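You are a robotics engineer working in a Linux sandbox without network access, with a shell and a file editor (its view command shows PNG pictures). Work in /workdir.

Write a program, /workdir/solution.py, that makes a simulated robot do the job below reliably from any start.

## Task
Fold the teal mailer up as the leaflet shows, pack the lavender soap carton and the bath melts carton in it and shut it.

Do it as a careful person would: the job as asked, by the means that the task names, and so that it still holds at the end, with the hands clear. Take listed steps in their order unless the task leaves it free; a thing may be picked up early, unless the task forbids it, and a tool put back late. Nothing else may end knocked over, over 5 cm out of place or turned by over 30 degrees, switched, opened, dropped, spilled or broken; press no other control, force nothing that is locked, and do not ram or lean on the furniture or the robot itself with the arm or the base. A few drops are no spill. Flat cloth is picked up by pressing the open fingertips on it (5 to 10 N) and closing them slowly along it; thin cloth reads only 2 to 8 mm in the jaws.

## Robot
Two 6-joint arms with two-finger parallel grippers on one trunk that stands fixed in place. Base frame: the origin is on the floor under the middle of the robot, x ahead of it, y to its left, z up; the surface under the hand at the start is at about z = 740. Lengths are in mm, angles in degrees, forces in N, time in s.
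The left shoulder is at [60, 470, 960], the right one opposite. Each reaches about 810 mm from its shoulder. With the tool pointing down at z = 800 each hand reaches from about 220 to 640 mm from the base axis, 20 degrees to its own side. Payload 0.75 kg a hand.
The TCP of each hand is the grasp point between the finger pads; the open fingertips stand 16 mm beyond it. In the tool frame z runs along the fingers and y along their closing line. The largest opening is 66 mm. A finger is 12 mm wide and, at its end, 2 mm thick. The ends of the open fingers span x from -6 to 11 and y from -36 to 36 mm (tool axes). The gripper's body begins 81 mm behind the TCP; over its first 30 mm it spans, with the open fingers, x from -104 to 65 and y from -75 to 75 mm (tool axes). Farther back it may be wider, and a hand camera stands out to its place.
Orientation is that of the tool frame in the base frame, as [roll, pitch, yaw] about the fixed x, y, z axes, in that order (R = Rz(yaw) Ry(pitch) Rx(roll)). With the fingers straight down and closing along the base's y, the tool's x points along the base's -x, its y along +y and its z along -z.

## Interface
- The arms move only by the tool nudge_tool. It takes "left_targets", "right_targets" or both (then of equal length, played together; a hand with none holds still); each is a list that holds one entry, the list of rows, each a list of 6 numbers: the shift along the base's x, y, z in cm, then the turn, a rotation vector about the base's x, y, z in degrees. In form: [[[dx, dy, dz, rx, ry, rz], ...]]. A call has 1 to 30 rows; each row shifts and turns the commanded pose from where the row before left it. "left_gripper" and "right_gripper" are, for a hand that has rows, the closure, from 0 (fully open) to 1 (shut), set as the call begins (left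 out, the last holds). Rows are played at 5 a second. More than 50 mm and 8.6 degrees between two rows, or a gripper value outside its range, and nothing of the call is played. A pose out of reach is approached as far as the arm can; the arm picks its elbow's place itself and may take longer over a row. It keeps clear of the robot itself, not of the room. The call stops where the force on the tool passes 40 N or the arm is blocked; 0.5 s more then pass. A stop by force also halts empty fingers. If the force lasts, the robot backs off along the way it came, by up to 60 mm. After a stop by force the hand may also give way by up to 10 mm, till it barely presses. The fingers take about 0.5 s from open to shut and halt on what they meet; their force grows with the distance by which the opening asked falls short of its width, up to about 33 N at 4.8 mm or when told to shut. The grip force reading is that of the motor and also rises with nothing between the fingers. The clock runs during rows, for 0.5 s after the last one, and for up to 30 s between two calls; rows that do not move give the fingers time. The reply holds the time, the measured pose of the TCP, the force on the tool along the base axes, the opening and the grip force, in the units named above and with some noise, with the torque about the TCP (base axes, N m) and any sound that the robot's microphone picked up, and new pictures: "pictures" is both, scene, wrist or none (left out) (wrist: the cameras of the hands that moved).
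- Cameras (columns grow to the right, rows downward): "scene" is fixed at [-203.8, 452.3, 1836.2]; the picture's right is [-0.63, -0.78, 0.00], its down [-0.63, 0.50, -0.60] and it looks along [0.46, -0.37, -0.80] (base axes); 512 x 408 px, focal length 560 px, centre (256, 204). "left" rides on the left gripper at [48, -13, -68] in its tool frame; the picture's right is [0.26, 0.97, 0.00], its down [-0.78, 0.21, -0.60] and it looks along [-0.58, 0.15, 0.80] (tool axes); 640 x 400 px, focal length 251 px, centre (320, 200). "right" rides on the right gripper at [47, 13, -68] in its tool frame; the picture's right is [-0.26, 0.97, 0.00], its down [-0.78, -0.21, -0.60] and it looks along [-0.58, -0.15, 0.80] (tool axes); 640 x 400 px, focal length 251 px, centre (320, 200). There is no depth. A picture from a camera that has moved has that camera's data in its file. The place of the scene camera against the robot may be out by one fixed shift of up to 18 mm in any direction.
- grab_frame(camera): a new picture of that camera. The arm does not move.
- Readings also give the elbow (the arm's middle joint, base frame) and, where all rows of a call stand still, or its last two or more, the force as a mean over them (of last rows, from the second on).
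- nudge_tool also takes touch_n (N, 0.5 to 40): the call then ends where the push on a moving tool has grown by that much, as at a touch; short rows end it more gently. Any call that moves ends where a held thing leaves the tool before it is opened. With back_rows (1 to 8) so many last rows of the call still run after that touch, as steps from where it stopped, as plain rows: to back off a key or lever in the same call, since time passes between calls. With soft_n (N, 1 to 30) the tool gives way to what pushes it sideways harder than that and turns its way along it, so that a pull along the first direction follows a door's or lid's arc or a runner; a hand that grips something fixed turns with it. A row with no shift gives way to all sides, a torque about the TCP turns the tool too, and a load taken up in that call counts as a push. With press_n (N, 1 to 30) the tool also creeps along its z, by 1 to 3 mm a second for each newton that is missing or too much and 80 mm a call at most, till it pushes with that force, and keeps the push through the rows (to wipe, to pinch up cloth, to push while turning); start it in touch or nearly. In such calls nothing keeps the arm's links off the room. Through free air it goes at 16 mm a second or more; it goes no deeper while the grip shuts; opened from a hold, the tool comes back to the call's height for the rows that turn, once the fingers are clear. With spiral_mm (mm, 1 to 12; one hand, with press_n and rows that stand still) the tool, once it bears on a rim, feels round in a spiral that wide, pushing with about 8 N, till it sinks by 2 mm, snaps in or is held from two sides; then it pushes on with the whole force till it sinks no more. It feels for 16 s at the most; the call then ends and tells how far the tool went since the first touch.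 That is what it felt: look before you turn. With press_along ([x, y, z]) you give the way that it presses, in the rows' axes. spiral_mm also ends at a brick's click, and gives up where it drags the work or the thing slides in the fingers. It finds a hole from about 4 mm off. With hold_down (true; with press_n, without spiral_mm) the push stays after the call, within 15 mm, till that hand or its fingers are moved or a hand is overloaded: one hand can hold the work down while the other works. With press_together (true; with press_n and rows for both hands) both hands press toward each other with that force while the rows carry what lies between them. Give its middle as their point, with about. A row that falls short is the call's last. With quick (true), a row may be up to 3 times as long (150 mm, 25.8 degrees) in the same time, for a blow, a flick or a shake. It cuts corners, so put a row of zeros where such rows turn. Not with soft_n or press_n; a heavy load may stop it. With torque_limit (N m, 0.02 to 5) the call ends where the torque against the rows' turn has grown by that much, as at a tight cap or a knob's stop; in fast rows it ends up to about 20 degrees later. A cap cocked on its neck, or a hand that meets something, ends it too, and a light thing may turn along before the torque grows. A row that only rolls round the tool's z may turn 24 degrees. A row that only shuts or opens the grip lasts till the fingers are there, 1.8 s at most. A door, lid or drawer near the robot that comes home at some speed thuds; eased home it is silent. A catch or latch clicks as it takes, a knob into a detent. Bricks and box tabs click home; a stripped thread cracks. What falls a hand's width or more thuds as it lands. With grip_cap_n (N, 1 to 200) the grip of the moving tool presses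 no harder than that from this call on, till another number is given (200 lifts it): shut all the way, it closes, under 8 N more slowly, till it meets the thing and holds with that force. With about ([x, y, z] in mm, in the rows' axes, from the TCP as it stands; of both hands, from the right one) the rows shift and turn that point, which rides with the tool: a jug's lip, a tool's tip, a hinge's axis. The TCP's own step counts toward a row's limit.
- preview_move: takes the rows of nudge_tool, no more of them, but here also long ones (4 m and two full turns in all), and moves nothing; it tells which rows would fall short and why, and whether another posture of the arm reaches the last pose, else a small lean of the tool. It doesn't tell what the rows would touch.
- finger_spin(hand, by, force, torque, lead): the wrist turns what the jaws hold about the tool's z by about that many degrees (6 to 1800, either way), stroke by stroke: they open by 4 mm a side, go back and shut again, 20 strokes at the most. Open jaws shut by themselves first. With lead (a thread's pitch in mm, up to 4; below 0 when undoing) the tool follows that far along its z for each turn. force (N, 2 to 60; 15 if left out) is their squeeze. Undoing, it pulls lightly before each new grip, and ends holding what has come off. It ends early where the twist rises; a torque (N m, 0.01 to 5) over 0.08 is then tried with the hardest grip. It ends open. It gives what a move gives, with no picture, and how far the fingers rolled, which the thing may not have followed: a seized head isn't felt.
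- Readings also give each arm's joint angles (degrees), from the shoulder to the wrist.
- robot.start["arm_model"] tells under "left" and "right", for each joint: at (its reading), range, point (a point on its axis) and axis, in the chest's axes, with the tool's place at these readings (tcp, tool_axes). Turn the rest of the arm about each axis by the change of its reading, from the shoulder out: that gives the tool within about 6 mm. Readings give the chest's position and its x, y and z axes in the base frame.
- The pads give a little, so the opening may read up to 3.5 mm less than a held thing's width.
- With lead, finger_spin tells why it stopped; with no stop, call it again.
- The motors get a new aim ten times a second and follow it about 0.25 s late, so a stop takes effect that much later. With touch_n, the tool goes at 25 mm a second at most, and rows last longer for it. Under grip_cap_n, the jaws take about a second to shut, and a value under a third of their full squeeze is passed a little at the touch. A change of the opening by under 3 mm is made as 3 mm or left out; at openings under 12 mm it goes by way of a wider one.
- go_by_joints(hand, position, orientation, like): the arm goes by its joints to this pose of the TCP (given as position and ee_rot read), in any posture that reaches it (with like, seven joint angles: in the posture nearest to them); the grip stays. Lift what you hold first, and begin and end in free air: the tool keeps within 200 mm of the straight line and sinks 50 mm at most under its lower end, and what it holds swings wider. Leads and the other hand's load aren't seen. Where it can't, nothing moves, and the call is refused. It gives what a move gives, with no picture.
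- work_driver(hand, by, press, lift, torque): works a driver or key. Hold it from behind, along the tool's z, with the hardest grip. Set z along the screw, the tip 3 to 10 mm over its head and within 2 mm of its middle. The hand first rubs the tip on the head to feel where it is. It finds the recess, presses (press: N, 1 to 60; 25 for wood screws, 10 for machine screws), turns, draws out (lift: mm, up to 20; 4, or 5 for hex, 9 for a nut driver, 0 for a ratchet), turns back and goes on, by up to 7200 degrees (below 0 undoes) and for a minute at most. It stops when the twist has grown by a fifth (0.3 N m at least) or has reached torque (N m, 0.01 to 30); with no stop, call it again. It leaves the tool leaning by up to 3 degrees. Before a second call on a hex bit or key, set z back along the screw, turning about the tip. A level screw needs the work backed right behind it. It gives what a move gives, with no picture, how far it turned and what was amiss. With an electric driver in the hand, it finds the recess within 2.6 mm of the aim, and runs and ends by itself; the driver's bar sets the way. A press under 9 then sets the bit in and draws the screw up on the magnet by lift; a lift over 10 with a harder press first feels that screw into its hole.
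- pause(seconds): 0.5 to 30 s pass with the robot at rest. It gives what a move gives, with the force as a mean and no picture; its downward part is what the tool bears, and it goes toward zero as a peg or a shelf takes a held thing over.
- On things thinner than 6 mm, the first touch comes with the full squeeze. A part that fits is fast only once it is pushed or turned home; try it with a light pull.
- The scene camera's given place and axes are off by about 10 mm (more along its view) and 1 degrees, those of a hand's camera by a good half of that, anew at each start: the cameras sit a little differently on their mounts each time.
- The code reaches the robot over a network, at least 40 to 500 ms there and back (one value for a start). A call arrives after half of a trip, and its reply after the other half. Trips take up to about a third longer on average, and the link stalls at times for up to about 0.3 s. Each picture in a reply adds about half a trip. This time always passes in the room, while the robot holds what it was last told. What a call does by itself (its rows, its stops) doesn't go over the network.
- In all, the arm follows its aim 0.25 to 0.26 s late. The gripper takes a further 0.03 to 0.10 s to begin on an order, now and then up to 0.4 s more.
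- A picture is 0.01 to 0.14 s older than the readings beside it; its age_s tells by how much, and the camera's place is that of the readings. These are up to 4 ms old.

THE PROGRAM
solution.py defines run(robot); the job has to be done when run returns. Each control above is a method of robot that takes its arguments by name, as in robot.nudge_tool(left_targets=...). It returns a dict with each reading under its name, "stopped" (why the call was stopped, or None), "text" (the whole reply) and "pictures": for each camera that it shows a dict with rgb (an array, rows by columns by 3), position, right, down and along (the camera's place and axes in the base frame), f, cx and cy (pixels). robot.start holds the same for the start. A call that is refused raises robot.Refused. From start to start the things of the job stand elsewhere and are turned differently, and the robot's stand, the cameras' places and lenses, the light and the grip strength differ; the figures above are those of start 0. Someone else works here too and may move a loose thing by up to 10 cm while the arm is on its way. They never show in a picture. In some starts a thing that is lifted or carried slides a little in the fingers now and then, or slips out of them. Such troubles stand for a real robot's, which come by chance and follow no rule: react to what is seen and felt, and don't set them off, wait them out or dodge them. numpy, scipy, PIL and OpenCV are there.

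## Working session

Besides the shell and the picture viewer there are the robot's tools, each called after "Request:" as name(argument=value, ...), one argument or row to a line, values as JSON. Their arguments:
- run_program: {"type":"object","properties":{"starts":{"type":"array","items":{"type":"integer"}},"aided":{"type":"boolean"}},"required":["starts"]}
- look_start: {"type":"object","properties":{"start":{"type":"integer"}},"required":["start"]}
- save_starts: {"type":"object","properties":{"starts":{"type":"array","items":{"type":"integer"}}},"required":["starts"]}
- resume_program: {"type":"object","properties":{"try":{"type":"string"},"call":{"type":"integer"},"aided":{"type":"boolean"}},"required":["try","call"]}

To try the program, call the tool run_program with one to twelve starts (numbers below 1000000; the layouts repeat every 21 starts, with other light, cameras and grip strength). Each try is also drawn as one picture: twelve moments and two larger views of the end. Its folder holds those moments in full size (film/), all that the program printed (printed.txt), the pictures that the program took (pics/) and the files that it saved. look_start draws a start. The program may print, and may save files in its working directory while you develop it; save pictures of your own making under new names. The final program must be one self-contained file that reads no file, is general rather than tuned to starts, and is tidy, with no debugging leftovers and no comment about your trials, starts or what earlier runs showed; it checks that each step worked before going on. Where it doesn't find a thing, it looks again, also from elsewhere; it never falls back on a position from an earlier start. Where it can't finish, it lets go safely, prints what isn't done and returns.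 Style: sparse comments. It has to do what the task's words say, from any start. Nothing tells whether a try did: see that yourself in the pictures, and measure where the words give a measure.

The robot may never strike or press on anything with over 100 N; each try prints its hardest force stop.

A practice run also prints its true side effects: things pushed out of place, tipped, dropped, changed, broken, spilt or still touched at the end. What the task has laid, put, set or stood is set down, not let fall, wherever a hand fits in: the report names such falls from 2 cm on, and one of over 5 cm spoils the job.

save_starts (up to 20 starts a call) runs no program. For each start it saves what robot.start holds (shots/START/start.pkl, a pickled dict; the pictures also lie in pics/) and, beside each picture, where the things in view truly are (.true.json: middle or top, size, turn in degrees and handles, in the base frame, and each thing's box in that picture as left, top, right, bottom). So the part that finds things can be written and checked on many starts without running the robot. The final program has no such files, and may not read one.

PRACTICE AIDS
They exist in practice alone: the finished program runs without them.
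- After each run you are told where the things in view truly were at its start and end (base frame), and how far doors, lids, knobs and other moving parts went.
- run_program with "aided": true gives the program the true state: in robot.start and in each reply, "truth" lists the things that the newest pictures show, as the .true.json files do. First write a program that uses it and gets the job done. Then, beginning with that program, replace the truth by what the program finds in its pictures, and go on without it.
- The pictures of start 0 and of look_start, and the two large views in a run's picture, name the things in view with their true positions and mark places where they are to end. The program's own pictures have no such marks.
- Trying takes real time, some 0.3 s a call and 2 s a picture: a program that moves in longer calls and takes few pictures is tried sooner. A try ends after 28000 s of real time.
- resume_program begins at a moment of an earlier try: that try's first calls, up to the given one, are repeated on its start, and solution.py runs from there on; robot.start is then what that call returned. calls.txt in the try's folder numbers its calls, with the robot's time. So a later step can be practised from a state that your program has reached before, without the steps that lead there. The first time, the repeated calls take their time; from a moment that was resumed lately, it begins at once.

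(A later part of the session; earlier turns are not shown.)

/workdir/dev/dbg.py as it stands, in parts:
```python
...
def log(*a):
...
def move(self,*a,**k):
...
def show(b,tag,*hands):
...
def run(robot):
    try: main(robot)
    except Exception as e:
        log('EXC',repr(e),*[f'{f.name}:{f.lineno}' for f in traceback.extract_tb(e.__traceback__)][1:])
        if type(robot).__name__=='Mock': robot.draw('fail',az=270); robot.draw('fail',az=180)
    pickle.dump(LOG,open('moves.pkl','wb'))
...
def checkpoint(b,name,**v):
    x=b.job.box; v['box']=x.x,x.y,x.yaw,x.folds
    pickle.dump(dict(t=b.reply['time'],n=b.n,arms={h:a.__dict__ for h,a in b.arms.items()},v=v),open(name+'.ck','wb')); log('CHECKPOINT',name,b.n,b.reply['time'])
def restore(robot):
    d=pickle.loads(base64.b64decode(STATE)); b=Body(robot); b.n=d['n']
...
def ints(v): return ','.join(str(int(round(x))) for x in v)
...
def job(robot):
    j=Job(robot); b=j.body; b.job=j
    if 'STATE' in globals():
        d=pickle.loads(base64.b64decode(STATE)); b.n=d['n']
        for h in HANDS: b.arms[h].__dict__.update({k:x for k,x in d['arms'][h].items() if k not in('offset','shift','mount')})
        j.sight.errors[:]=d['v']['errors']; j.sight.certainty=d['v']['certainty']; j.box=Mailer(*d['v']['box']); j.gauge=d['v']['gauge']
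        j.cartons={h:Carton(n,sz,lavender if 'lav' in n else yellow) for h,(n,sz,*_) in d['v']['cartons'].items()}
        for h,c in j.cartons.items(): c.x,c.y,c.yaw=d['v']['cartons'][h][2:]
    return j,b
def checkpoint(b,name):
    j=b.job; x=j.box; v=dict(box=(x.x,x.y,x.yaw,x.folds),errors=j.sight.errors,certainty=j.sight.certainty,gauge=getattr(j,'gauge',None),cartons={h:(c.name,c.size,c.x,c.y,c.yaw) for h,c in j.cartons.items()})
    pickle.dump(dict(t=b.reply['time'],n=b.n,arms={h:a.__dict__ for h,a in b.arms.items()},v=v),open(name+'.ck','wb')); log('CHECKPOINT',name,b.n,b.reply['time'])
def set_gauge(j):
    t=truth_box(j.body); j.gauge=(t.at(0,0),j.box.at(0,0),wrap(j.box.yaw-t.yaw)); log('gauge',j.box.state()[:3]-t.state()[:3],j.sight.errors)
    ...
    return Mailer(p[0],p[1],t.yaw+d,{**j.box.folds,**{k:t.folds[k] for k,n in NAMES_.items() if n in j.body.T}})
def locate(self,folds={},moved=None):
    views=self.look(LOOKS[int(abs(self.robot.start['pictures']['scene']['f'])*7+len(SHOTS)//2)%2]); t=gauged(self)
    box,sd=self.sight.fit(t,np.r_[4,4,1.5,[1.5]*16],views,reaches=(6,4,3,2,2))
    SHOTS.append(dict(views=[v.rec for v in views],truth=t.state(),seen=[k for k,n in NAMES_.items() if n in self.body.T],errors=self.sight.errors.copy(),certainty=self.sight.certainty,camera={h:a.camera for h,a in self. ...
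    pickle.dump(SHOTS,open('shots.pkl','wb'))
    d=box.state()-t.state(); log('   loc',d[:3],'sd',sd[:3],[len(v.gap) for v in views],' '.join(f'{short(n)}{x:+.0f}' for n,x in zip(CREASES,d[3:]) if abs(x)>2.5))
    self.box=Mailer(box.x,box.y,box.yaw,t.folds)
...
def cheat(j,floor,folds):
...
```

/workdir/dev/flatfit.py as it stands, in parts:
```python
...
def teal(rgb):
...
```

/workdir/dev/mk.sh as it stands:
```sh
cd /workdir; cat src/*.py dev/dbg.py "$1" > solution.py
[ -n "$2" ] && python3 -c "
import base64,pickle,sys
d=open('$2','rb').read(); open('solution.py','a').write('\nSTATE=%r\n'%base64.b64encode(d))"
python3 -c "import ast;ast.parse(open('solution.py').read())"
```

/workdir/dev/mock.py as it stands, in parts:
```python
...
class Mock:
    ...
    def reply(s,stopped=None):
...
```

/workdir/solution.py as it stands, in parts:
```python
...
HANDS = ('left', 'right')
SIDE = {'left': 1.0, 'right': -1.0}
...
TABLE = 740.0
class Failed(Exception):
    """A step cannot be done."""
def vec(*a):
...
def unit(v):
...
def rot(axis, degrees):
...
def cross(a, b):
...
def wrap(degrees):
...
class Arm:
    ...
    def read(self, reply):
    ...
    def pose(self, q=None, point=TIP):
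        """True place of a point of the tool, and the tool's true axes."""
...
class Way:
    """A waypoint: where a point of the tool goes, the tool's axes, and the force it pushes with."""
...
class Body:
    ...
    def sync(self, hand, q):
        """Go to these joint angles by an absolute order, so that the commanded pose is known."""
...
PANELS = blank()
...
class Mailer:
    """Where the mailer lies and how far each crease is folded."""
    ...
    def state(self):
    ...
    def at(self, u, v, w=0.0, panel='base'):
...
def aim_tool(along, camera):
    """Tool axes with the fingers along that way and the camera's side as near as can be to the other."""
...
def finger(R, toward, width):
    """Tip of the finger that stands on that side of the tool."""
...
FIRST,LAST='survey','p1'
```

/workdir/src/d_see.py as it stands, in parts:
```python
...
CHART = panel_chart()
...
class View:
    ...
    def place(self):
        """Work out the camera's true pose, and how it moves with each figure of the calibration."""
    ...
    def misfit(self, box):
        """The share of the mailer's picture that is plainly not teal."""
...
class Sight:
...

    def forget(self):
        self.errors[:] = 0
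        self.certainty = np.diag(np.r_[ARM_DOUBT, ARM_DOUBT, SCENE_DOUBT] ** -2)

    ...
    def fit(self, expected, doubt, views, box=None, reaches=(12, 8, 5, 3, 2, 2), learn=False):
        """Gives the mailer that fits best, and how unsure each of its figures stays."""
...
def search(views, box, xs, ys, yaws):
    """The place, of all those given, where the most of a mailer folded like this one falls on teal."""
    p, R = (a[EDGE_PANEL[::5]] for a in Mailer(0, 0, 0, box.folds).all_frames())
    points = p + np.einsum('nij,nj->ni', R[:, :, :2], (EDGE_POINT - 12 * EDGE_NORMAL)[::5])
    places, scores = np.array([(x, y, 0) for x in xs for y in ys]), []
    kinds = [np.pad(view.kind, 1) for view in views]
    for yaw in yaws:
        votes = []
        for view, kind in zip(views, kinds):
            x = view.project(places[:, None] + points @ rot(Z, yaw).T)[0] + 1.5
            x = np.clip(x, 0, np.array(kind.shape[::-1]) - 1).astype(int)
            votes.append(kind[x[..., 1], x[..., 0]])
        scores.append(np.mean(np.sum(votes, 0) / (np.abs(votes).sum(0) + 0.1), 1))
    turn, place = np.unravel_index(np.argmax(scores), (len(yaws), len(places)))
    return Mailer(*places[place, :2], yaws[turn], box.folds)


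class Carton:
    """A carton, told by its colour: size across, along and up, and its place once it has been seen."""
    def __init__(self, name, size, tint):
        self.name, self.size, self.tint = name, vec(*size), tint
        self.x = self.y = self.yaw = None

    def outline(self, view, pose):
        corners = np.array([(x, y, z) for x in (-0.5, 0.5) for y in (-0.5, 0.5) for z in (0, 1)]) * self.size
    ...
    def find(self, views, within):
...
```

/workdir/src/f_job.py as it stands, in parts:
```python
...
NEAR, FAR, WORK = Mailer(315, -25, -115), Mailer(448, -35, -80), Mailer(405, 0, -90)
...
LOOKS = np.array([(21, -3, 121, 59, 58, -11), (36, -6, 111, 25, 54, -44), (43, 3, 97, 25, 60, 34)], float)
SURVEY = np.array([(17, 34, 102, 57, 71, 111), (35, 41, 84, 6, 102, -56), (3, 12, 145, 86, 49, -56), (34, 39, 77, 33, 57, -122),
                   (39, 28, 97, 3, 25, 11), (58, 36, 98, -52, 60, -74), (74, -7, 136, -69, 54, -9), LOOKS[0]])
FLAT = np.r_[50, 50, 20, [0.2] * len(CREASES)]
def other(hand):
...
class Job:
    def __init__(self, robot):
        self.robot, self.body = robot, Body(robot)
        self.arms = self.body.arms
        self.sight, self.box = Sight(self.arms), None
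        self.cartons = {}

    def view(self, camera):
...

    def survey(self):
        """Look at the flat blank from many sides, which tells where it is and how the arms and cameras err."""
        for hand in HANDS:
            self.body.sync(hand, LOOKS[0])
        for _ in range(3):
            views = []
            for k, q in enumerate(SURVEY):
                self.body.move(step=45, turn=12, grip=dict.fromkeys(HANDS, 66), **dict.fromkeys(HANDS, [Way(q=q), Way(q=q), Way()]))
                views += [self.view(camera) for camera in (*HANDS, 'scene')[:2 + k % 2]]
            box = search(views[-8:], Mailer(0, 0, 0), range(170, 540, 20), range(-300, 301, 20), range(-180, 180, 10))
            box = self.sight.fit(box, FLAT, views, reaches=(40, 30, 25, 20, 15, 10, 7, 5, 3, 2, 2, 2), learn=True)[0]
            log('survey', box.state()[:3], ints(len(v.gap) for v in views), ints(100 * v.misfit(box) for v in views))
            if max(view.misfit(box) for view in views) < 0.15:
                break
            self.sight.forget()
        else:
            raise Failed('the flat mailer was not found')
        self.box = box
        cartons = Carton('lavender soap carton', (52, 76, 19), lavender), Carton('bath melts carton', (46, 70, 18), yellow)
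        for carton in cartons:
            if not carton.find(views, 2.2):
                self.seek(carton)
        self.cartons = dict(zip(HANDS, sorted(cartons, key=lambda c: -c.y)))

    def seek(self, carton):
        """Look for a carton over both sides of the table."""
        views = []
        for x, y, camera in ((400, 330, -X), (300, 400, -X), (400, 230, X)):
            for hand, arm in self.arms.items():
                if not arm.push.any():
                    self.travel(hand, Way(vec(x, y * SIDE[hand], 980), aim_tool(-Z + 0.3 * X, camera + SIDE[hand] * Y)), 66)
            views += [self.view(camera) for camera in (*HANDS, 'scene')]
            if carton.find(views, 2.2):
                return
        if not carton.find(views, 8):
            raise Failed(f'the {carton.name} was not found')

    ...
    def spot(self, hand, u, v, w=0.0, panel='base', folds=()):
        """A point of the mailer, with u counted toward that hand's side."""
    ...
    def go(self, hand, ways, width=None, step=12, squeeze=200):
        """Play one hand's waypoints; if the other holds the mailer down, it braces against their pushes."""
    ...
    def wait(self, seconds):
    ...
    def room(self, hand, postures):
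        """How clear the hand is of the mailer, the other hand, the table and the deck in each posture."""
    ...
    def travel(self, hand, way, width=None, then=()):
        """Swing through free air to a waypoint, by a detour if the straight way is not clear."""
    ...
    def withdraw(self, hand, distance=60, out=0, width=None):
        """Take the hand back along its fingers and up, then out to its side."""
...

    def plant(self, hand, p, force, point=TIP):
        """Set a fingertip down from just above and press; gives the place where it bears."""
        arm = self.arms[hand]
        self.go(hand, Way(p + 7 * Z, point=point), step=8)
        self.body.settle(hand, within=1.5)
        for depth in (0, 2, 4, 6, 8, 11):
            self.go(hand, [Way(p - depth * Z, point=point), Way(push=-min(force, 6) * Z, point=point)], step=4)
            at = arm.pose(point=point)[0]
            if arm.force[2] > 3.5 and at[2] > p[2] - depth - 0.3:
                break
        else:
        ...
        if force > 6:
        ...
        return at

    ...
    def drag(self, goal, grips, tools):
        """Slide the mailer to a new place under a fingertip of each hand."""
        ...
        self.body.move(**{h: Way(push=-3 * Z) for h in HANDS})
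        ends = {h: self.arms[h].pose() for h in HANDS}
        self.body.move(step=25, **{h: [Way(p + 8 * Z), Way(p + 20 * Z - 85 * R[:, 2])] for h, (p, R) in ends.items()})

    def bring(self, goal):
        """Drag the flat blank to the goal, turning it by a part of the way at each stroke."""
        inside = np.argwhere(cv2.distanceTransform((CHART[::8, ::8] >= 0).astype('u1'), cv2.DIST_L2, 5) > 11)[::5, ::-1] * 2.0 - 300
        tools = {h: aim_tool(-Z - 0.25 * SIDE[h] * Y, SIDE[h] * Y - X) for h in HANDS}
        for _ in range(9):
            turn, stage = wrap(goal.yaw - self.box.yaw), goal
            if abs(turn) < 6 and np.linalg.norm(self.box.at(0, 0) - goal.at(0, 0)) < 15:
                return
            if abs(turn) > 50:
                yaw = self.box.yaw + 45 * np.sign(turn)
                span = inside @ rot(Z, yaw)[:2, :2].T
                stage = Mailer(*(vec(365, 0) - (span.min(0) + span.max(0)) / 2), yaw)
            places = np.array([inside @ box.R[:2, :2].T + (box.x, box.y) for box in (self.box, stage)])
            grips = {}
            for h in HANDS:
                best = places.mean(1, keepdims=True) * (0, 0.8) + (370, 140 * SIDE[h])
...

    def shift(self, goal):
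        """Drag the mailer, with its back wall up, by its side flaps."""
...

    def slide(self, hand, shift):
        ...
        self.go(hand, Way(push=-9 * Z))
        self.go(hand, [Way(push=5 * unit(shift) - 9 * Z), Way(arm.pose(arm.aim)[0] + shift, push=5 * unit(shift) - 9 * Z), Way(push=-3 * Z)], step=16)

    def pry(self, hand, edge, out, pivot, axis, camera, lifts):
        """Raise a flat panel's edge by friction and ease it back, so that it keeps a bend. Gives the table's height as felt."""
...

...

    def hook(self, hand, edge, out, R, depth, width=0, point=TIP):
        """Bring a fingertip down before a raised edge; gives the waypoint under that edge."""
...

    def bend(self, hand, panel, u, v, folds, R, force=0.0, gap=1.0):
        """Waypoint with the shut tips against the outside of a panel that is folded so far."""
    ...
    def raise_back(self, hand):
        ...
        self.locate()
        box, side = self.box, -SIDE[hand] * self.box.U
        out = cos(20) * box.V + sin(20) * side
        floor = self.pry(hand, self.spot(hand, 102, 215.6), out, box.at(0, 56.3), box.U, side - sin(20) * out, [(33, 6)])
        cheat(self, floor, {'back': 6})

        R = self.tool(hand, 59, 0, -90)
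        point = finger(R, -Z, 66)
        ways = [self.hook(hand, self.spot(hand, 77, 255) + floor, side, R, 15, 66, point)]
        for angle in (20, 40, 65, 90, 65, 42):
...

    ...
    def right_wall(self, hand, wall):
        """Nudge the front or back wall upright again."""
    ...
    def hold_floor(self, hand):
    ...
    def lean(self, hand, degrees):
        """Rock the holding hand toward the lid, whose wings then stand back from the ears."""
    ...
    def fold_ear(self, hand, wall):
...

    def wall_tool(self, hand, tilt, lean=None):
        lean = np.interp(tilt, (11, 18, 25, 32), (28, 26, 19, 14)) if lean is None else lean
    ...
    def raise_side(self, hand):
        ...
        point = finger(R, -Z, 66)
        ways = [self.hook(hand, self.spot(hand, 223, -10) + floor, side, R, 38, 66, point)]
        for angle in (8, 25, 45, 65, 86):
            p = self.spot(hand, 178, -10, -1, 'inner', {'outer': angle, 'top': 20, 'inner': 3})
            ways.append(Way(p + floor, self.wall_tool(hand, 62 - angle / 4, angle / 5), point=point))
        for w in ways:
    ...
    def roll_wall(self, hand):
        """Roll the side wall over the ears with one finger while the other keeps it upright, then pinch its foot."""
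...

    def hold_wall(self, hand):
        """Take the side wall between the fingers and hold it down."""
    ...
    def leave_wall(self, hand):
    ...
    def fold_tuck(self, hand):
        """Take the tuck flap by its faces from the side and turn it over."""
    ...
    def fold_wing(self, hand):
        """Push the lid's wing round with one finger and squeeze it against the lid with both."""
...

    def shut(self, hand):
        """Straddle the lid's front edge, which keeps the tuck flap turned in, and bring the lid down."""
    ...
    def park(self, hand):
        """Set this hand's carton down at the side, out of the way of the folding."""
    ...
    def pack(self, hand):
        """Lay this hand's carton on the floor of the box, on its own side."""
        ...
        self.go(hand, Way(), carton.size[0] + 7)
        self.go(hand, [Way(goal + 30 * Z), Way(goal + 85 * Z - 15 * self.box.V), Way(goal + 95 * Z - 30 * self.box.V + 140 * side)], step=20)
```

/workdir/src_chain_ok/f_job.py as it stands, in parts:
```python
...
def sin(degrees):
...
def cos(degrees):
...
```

View /workdir/tmp/m.png

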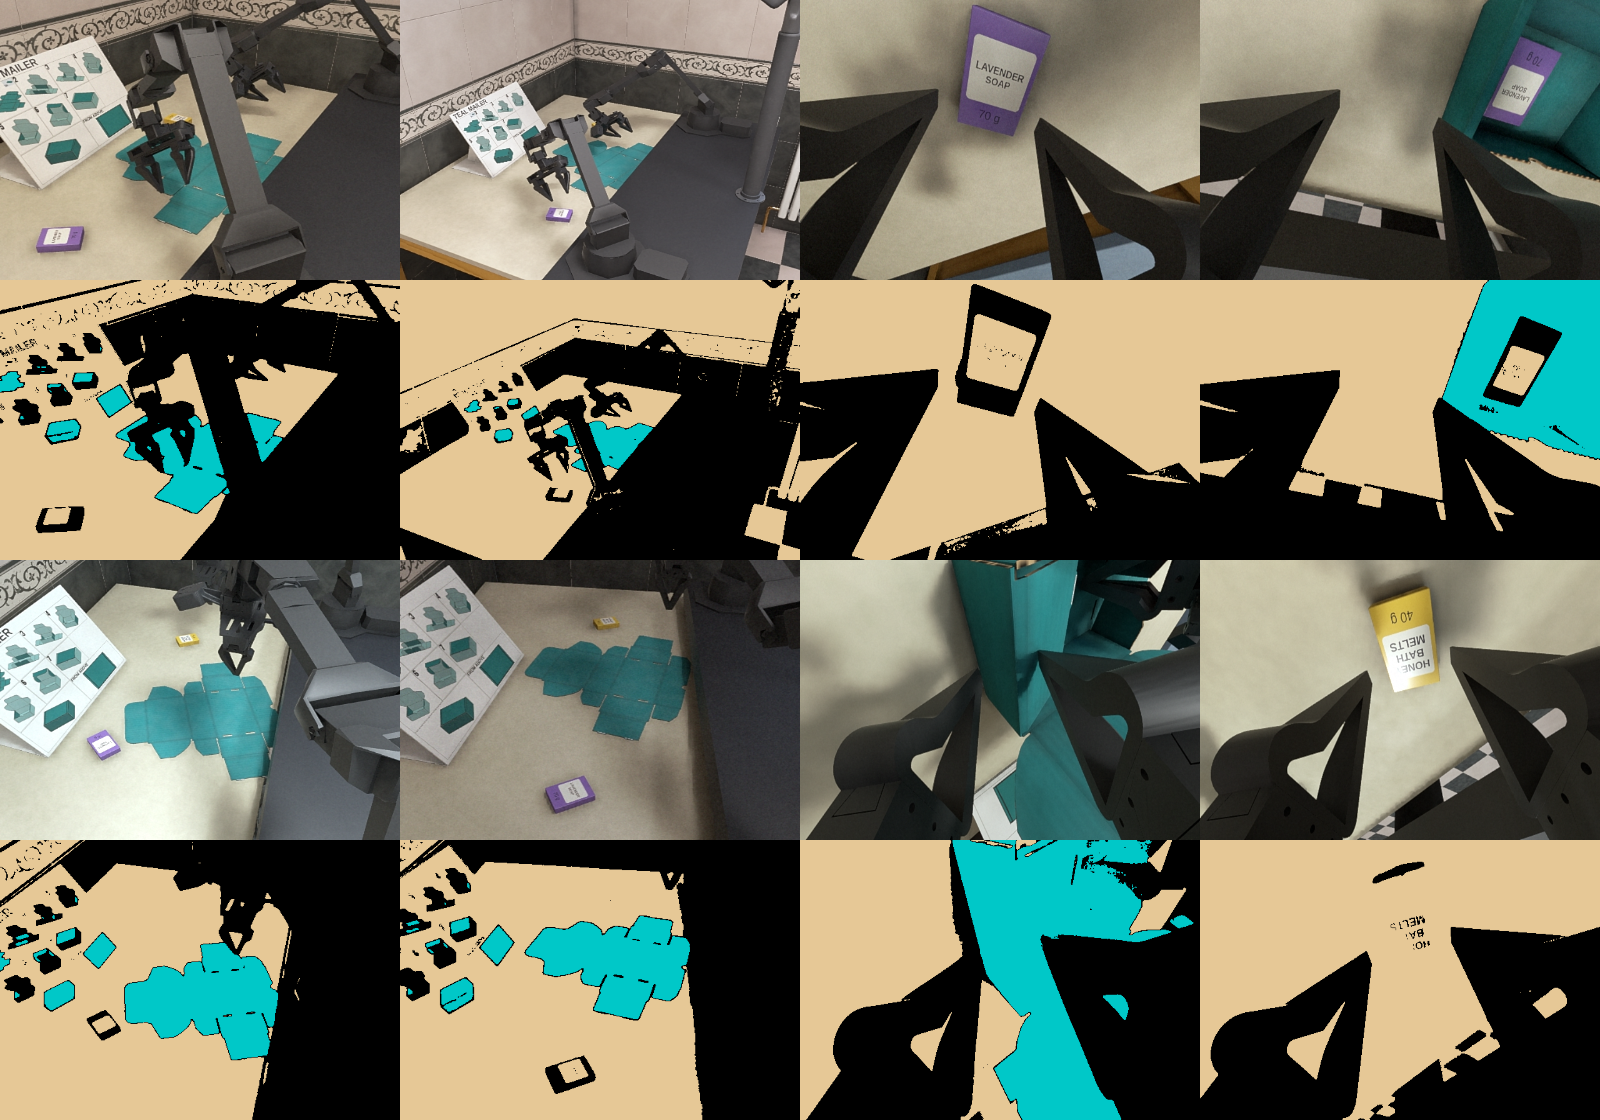

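```bash
cd /workdir; python3 - <<'E'
s=open('src/d_see.py').read()
s=s.replace('''    """The place, of all those given, where the most of a mailer folded like this one falls on teal."""''','''    """The places, of all those given, where the most of a mailer folded like this one falls on teal; the best first."""''')
s=s.replace('''    turn, place = np.unravel_index(np.argmax(scores), (len(yaws), len(places)))
    return Mailer(*places[place, :2], yaws[turn], box.folds)
''','''    best = np.max(scores, 1)
    peaks = np.flatnonzero((best >= np.roll(best, 1)) & (best >= np.roll(best, -1)))
    return [Mailer(*places[scores[k].argmax(), :2], yaws[k], box.folds) for k in peaks[np.argsort(-best[peaks])]]
''')
open('src/d_see.py','w').write(s)
s=open('src/f_job.py').read()
def rep(a,b,n=1):
    global s
    assert s.count(a)>=1,a
    s=s.replace(a,b)
a=s.index("    def survey(self):"); b=s.index("    def seek(")
s=s[:a]+'''    def survey(self):
        """Look at the flat blank from many sides, which tells where it is and how the arms and cameras err."""
        views = []
        for hand in HANDS:
            self.body.sync(hand, LOOKS[0])
        for k, q in enumerate(SURVEY):
            self.body.move(step=45, turn=12, grip=dict.fromkeys(HANDS, 66), **dict.fromkeys(HANDS, [Way(q=q), Way(q=q), Way()]))
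            views += [self.view(camera) for camera in (*HANDS, 'scene')[:2 + k % 2]]
        for box in search(views, Mailer(0, 0, 0), range(170, 540, 20), range(-300, 301, 20), range(-180, 180, 10))[:3]:
            self.sight.forget(views)
            box = self.sight.fit(box, FLAT, views, reaches=(40, 30, 25, 20, 15, 10, 7, 5, 3, 2, 2, 2), learn=True)[0]
            log('survey', box.state()[:3], ints(len(v.gap) for v in views), ints(100 * v.misfit(box) for v in views))
            if max(view.misfit(box) for view in views if view.arm) < 0.08:
                self.box = box
                break
        else:
            return
        for carton in self.goods:
            if not carton.find(views, 2.2):
                self.seek(carton)
        self.cartons = dict(zip(HANDS, sorted(self.goods, key=lambda c: -c.y)))

'''+s[b:]
rep('''        self.cartons = {}
''','''        self.goods = Carton('lavender soap carton', (52, 76, 19), lavender), Carton('bath melts carton', (46, 70, 18), yellow)
        self.cartons, self.task = {}, None
''')
rep('''    def plant(self''','''    def let_go(self):
        """Whatever was going on: stop pushing, let go and take both hands away."""
        for hand, arm in self.arms.items():
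            if self.box is None or (not arm.push.any() and self.room(hand, [arm.q])[0] > 25):
                continue
            if arm.adrift:
                self.body.sync(hand, arm.q)
            self.go(hand, Way(), min(arm.width + 14, 66))
            for distance in (70, 35, 0):
                try:
                    self.withdraw(hand, distance)
                    break
                except Failed:
                    self.body.sync(hand, arm.q)

    def fold(self, hand, crease):
        return self.box.folds[crease if crease in PANELS else f'{hand} {crease}']

    def plant(self''')
# pry: one lift per call
a=s.index("    def pry("); b=s.index("    def hook(")
s=s[:a]+'''    def pry(self, hand, edge, out, pivot, axis, camera, angle, force):
        """Raise a flat panel's edge by friction and ease it back, so that it keeps a bend."""
        arm, holder, width = self.arms[hand], self.arms[other(hand)], 24
        R = aim_tool(-cos(11) * Z - sin(11) * out, camera)
        point, along = finger(R, out, width), np.cross(Z, out)
        inward = along * np.clip(unit(holder.pose()[0] - edge) @ along, -0.15, 0.15) - out
        pivot = pivot * vec(1, 1, 0) + TABLE * Z
        edge = edge * vec(1, 1, 0) + TABLE * Z

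        def way(turn, push, back=0):
            p = self.floor + pivot + rot(axis, turn) @ (edge + back * out - pivot)
            return Way(p, rot(axis, 0.85 * turn) @ R, push * rot(axis, 0.7 * turn) @ inward, point)
        self.travel(hand, Way(edge + 6 * out + 45 * Z, R, point=point), width)
        self.floor = Z * (self.plant(hand, edge + 6 * out, 5, point) - edge)[2]
        self.go(hand, Way(edge + self.floor - out, push=7 * inward - 4 * Z, point=point))
        self.go(hand, Way(push=force * inward - 2 * Z, point=point))
        log('   edge felt', round((arm.pose(point=point)[0] - edge) @ out, 1))
        edge = edge + out * np.clip((arm.pose(point=point)[0] - edge) @ out, -5, 4)
        self.go(hand, [way(angle / 2, force), way(angle, force)], step=5)
        self.wait(4)
        slip = (way(angle, 0).p - arm.pose(point=point)[0]) @ rot(axis, angle) @ out
        show(self.body, f'pried {angle} slip {slip:.1f} floor {self.floor[2]:.1f}', hand)
        eased = [way(0.6 * angle - 3, force), way(0.6 * angle - 3, 0, 3)] if slip < 7 else [way(angle, 0, 3)]
        away = edge + 12 * out + Z * (eased[-1].p - edge + 5)[2]
        self.go(hand, eased + [Way(away, R, point=point)], step=6)
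        self.go(hand, Way(away + 10 * out + 50 * Z, point=point), step=25)

'''+s[b:]
rep("self.cartons, self.task = {}, None","self.cartons, self.task, self.floor = {}, None, np.zeros(3)")
rep('''        box, side = self.box, -SIDE[hand] * self.box.U
        out = cos(20) * box.V + sin(20) * side
        floor = self.pry(hand, self.spot(hand, 102, 215.6), out, box.at(0, 56.3), box.U, side - sin(20) * out, [(33, 6)])
        cheat(self, floor, {'back': 6})

''','''        for angle, force in PRIES:
            box, side = self.box, -SIDE[hand] * self.box.U
            if self.spot(hand, 77, 255, 0, 'tuck')[2] > TABLE + 11:
                break
            if angle is None:
                raise Failed('the lid does not come off the table')
            out = cos(20) * box.V + sin(20) * side
            self.pry(hand, self.spot(hand, 102, 215.6), out, box.at(0, 56.3), box.U, side - sin(20) * out, angle, force)
            self.locate({'back': 6})

''')
rep("self.spot(hand, 77, 255) + floor","self.spot(hand, 77, 255) + self.floor")
rep("FLAT = ","PRIES = (33, 6), (33, 7.5), (35, 5), (35, 9), (None, None)\nFLAT = ")
rep('''        box, side = self.box, -SIDE[hand] * self.box.U
        floor = self.pry(hand, self.spot(hand, 225, -8), side, self.spot(hand, 156, 0), np.cross(side, Z), box.V, [(44, 6.5)])
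        cheat(self, floor, {hand + ' top': 4, hand + ' inner': 16})
''','''        for angle, force in PRIES:
            side = -SIDE[hand] * self.box.U
            if self.spot(hand, 225, 0, 0, 'inner')[2] > TABLE + 11:
                break
            if angle is None:
                raise Failed('the side flap does not come off the table')
            self.pry(hand, self.spot(hand, 225, -8), side, self.spot(hand, 156, 0), np.cross(side, Z), self.box.V, angle + 11, force + 0.5)
            self.locate({f'{hand} top': 4, f'{hand} inner': 16})
''')
rep("self.spot(hand, 223, -10) + floor","self.spot(hand, 223, -10) + self.floor")
rep("Way(p + floor, self.wall_tool","Way(p + self.floor, self.wall_tool")
rep('''    def wall_tool(self''','''    def fold_ears(self, hand):
        self.hold_floor(other(hand))
        self.lean(other(hand), 24)
        self.locate()
        for wall in ('back', 'front'):
            if self.fold(hand, wall + ' ear') < 60:
                self.fold_ear(hand, wall)
        self.lean(other(hand), -24)
        self.withdraw(other(hand), 80, 130)

    def wall_tool(self''')
rep('''    def hold_wall(self''','''    def fold_side(self, hand):
        self.hold_floor(other(hand))
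        self.locate()
        for wall in ('front', 'back'):
            if self.fold(hand, wall) < 85 and self.fold(other(hand), 'outer') < 60:
                self.right_wall(hand, wall)
        for _ in range(2):
            if self.fold(hand, 'outer') < 28:
                self.raise_side(hand)
                self.locate({f'{hand} outer': 43})
        if self.fold(hand, 'outer') < 28:
            raise Failed('the side wall does not stay up')
        self.roll_wall(hand)
        self.withdraw(other(hand), 80, 130)

    def hold_wall(self''')
rep('''    def shut(self''','''    def fold_flaps(self, hand):
        self.hold_wall(other(hand))
        self.locate()
        if self.fold(hand, 'tuck') < 55:
            self.fold_tuck(hand)
            self.locate({'tuck': 72})
        if self.fold(hand, 'wing') < 86:
            self.fold_wing(hand)
        self.leave_wall(other(hand))

    def shut(self''')
s+='''
    def achieve(self, task, step, done, folds={}, tries=3):
        """Try a step until the pictures show it done."""
        self.task, trouble = task, 'it did not work out'
        for _ in range(tries):
            if done():
                break
            try:
                step()
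            except (Failed, self.robot.Refused) as error:
                log('TROUBLE', task, repr(error))
                trouble = error
                self.let_go()
            if self.box:
                self.locate(folds)
            show(self.body, '== ' + task)
        if not done():
            raise Failed(trouble)
        checkpoint(self.body, task)

    def achieve_folds(self, task, step, hand, **folds):
        """The same for creases, each given with the least fold that will do and the fold to expect."""
        folds = {n if n in PANELS else f'{hand} {n}'.replace('_', ' '): limits for n, limits in folds.items()}
        self.achieve(task, lambda: step(hand), lambda: all(self.box.folds[n] > least for n, (least, _) in folds.items()),
                     {n: expected for n, (_, expected) in folds.items()})

    def lies_at(self, goal, within=18):
        return abs(wrap(goal.yaw - self.box.yaw)) < within / 2.2 and np.linalg.norm(self.box.at(0, 0) - goal.at(0, 0)) < within

    def parked(self, hand):
        carton = self.cartons[hand]
        return abs(carton.x - 350) < 25 and carton.y * SIDE[hand] > 390 and abs(wrap(2 * (carton.yaw - 90 - 40 * SIDE[hand]))) < 30

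    def packed(self, hand):
        return self.cartons[hand].inside

    def do(self):
        self.achieve('find the mailer and the cartons', self.survey, lambda: self.cartons)
        for hand in HANDS:
            self.achieve(f'move the {self.cartons[hand].name} aside', lambda: self.park(hand), lambda: self.parked(hand))
        self.achieve('slide the blank into reach', lambda: self.bring(NEAR), lambda: self.lies_at(NEAR, 15), tries=9)
        self.achieve_folds('raise the back wall', self.raise_back, 'right', back=(25, 40))
        self.achieve_folds('bend the front wall', self.start_front, 'right', front=(13, 23))
        self.achieve_folds('crease the back wall', self.crease_back, 'right', back=(78, 88))
        self.achieve('slide the mailer away', lambda: self.shift(FAR), lambda: self.lies_at(FAR))
        self.achieve_folds('raise the front wall', self.raise_front, 'right', front=(38, 52))
        self.achieve_folds('crease the front wall', self.crease_front, 'right', front=(78, 90))
        self.achieve('slide the mailer back', lambda: self.shift(WORK), lambda: self.lies_at(WORK, 12))
        for hand in HANDS:
            self.achieve_folds(f'fold the {hand} ears in', self.fold_ears, hand, back_ear=(60, 82), front_ear=(60, 82))
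        for hand in HANDS[::-1]:
            self.achieve_folds(f'roll the {hand} side wall', self.fold_side, hand, outer=(82, 90), top=(70, 90), inner=(70, 90))
        for hand in HANDS:
            self.achieve(f'pack the {self.cartons[hand].name}', lambda: self.pack(hand), lambda: self.packed(hand))
        for hand in HANDS[::-1]:
            self.achieve_folds(f'fold in the tuck flap and the {hand} wing', self.fold_flaps, hand, tuck=(55, 72), wing=(86, 97))
        self.achieve_folds('shut the lid', self.shut, 'left', lid=(84, 90))
'''
a=s.index("    def bring("); b=s.index("    def shift(")
s=s[:a]+'''    def bring(self, goal):
        """Drag the flat blank toward the goal, as far as one stroke can turn it."""
        inside = np.argwhere(cv2.distanceTransform((CHART[::8, ::8] >= 0).astype('u1'), cv2.DIST_L2, 5) > 11)[::5, ::-1] * 2.0 - 300
        turn, grips = wrap(goal.yaw - self.box.yaw), {}
        if abs(turn) > 55:
            yaw = self.box.yaw + 55 * np.sign(turn)
            span = inside @ rot(Z, yaw)[:2, :2].T
            goal = Mailer(*(vec(365, 0) - (span.min(0) + span.max(0)) / 2), yaw)
        places = np.array([inside @ box.R[:2, :2].T + (box.x, box.y) for box in (self.box, goal)])
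        for h in HANDS:
            best = places.mean(1, keepdims=True) * (0, 0.8) + (370, 140 * SIDE[h])
            grips[h] = inside[(np.sum((places - best) ** 2, 2) + 20 * np.maximum(290 - places[..., 0], 0) ** 2).sum(0).argmin()]
        self.drag(goal, grips, {h: aim_tool(-Z - 0.25 * SIDE[h] * Y, SIDE[h] * Y - X) for h in HANDS})

'''+s[b:]
rep('''        ends = {h: self.arms[h].pose() for h in HANDS}
''','''        ends = {h: self.arms[h].pose() for h in HANDS}
        was, now = first['left'] - first['right'], ends['left'][0] - ends['right'][0]
        turn = np.degrees(np.arctan2(cross(was, now)[2], was @ now))
        p = (ends['left'][0] + ends['right'][0]) / 2 + rot(Z, turn) @ (start.at(0, 0) - (first['left'] + first['right']) / 2)
        self.box = Mailer(p[0], p[1], start.yaw + turn, start.folds)
''')
rep('''        self.go(hand, [Way(push=5 * unit(shift) - 9 * Z), Way(arm.pose(arm.aim)[0] + shift, push=5 * unit(shift) - 9 * Z), Way(push=-3 * Z)], step=16)
''','''        self.go(hand, [Way(push=5 * unit(shift) - 9 * Z), Way(arm.pose(arm.aim)[0] + shift, push=5 * unit(shift) - 9 * Z), Way(push=-3 * Z)], step=16)
        self.box = Mailer(self.box.x + shift[0], self.box.y + shift[1], self.box.yaw, self.box.folds)
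''')
rep('''Way(goal + 95 * Z - 30 * self.box.V + 140 * side)], step=20)
''','''Way(goal + 95 * Z - 30 * self.box.V + 140 * side)], step=20)
        carton.inside = True
''')
open('src/f_job.py','w').write(s)
s=open('src/d_see.py').read()
rep("        self.x = self.y = self.yaw = None\n","        self.x = self.y = self.yaw = None\n        self.inside = False\n")
rep("    def forget(self):\n        self.errors[:] = 0\n","    def forget(self, views=()):\n        self.errors[:] = 0\n        for view in views:\n            view.wobble[:] = 0\n            view.place()\n")
open('src/d_see.py','w').write(s)
s=open('dev/dbg.py').read()
rep("c.x,c.y,c.yaw=d['v']['cartons'][h][2:]","c.x,c.y,c.yaw,c.inside=d['v']['cartons'][h][2:]")
rep("(c.name,c.size,c.x,c.y,c.yaw)","(c.name,c.size,c.x,c.y,c.yaw,c.inside)")
rep("def checkpoint(b,name):\n","def checkpoint(b,name):\n    if b.n==getattr(b,'ckn',None) or (name in globals().get('SKIP',())): return\n    b.ckn=b.n; task=name; name=str(b.n)\n")
rep("log('CHECKPOINT',name,b.n,b.reply['time'])\ndef set_gauge","log('CK',name)\n    if globals().get('LAST') and LAST in task: raise SystemExit\ndef set_gauge")
rep("def locate(self,folds={},moved=None):\n","def locate(self,folds={},moved=None):\n    if getattr(self,'gauge',None) is None: set_gauge(self)\n")
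rep("tag=getattr(self,'tag','')","tag=self.task,n=self.body.n")
rep("    except Exception as e:","    except SystemExit: pass\n    except Exception as e:")
s+='''
_achieve=Job.achieve
def achieve(self,task,*a,**k):
    if globals().get('FIRST') and not getattr(self,'begun',False):
        if FIRST not in task: return
        self.begun=True
    _achieve(self,task,*a,**k)
Job.achieve=achieve
def main(robot):
    j,b=job(robot); j.do(); log('ALL DONE')
'''
open('dev/dbg.py','w').write(s)
E
cat > dev/b.sh <<'E'
# usage: b.sh FIRST LAST [ck] [extra.py]
cd /workdir; sh dev/mk.sh ${4:-/dev/null} $3; echo "FIRST,LAST='$1','$2'" >> solution.py
E
cat > dev/sum.sh <<'E'
cd /workdir; n=$1; shift; for d in runs/${n}_*; do echo "--- $d"; grep -E "${1:-==|TROUBLE|EXC|tight|ALL DONE|   !}" $d/log.txt | cut -c1-${2:-200} | tail -${3:-100}; done
E
sh dev/b.sh '' ''; python3 -m pyflakes solution.py 2>/dev/null | head
```

```text
(no output)
```

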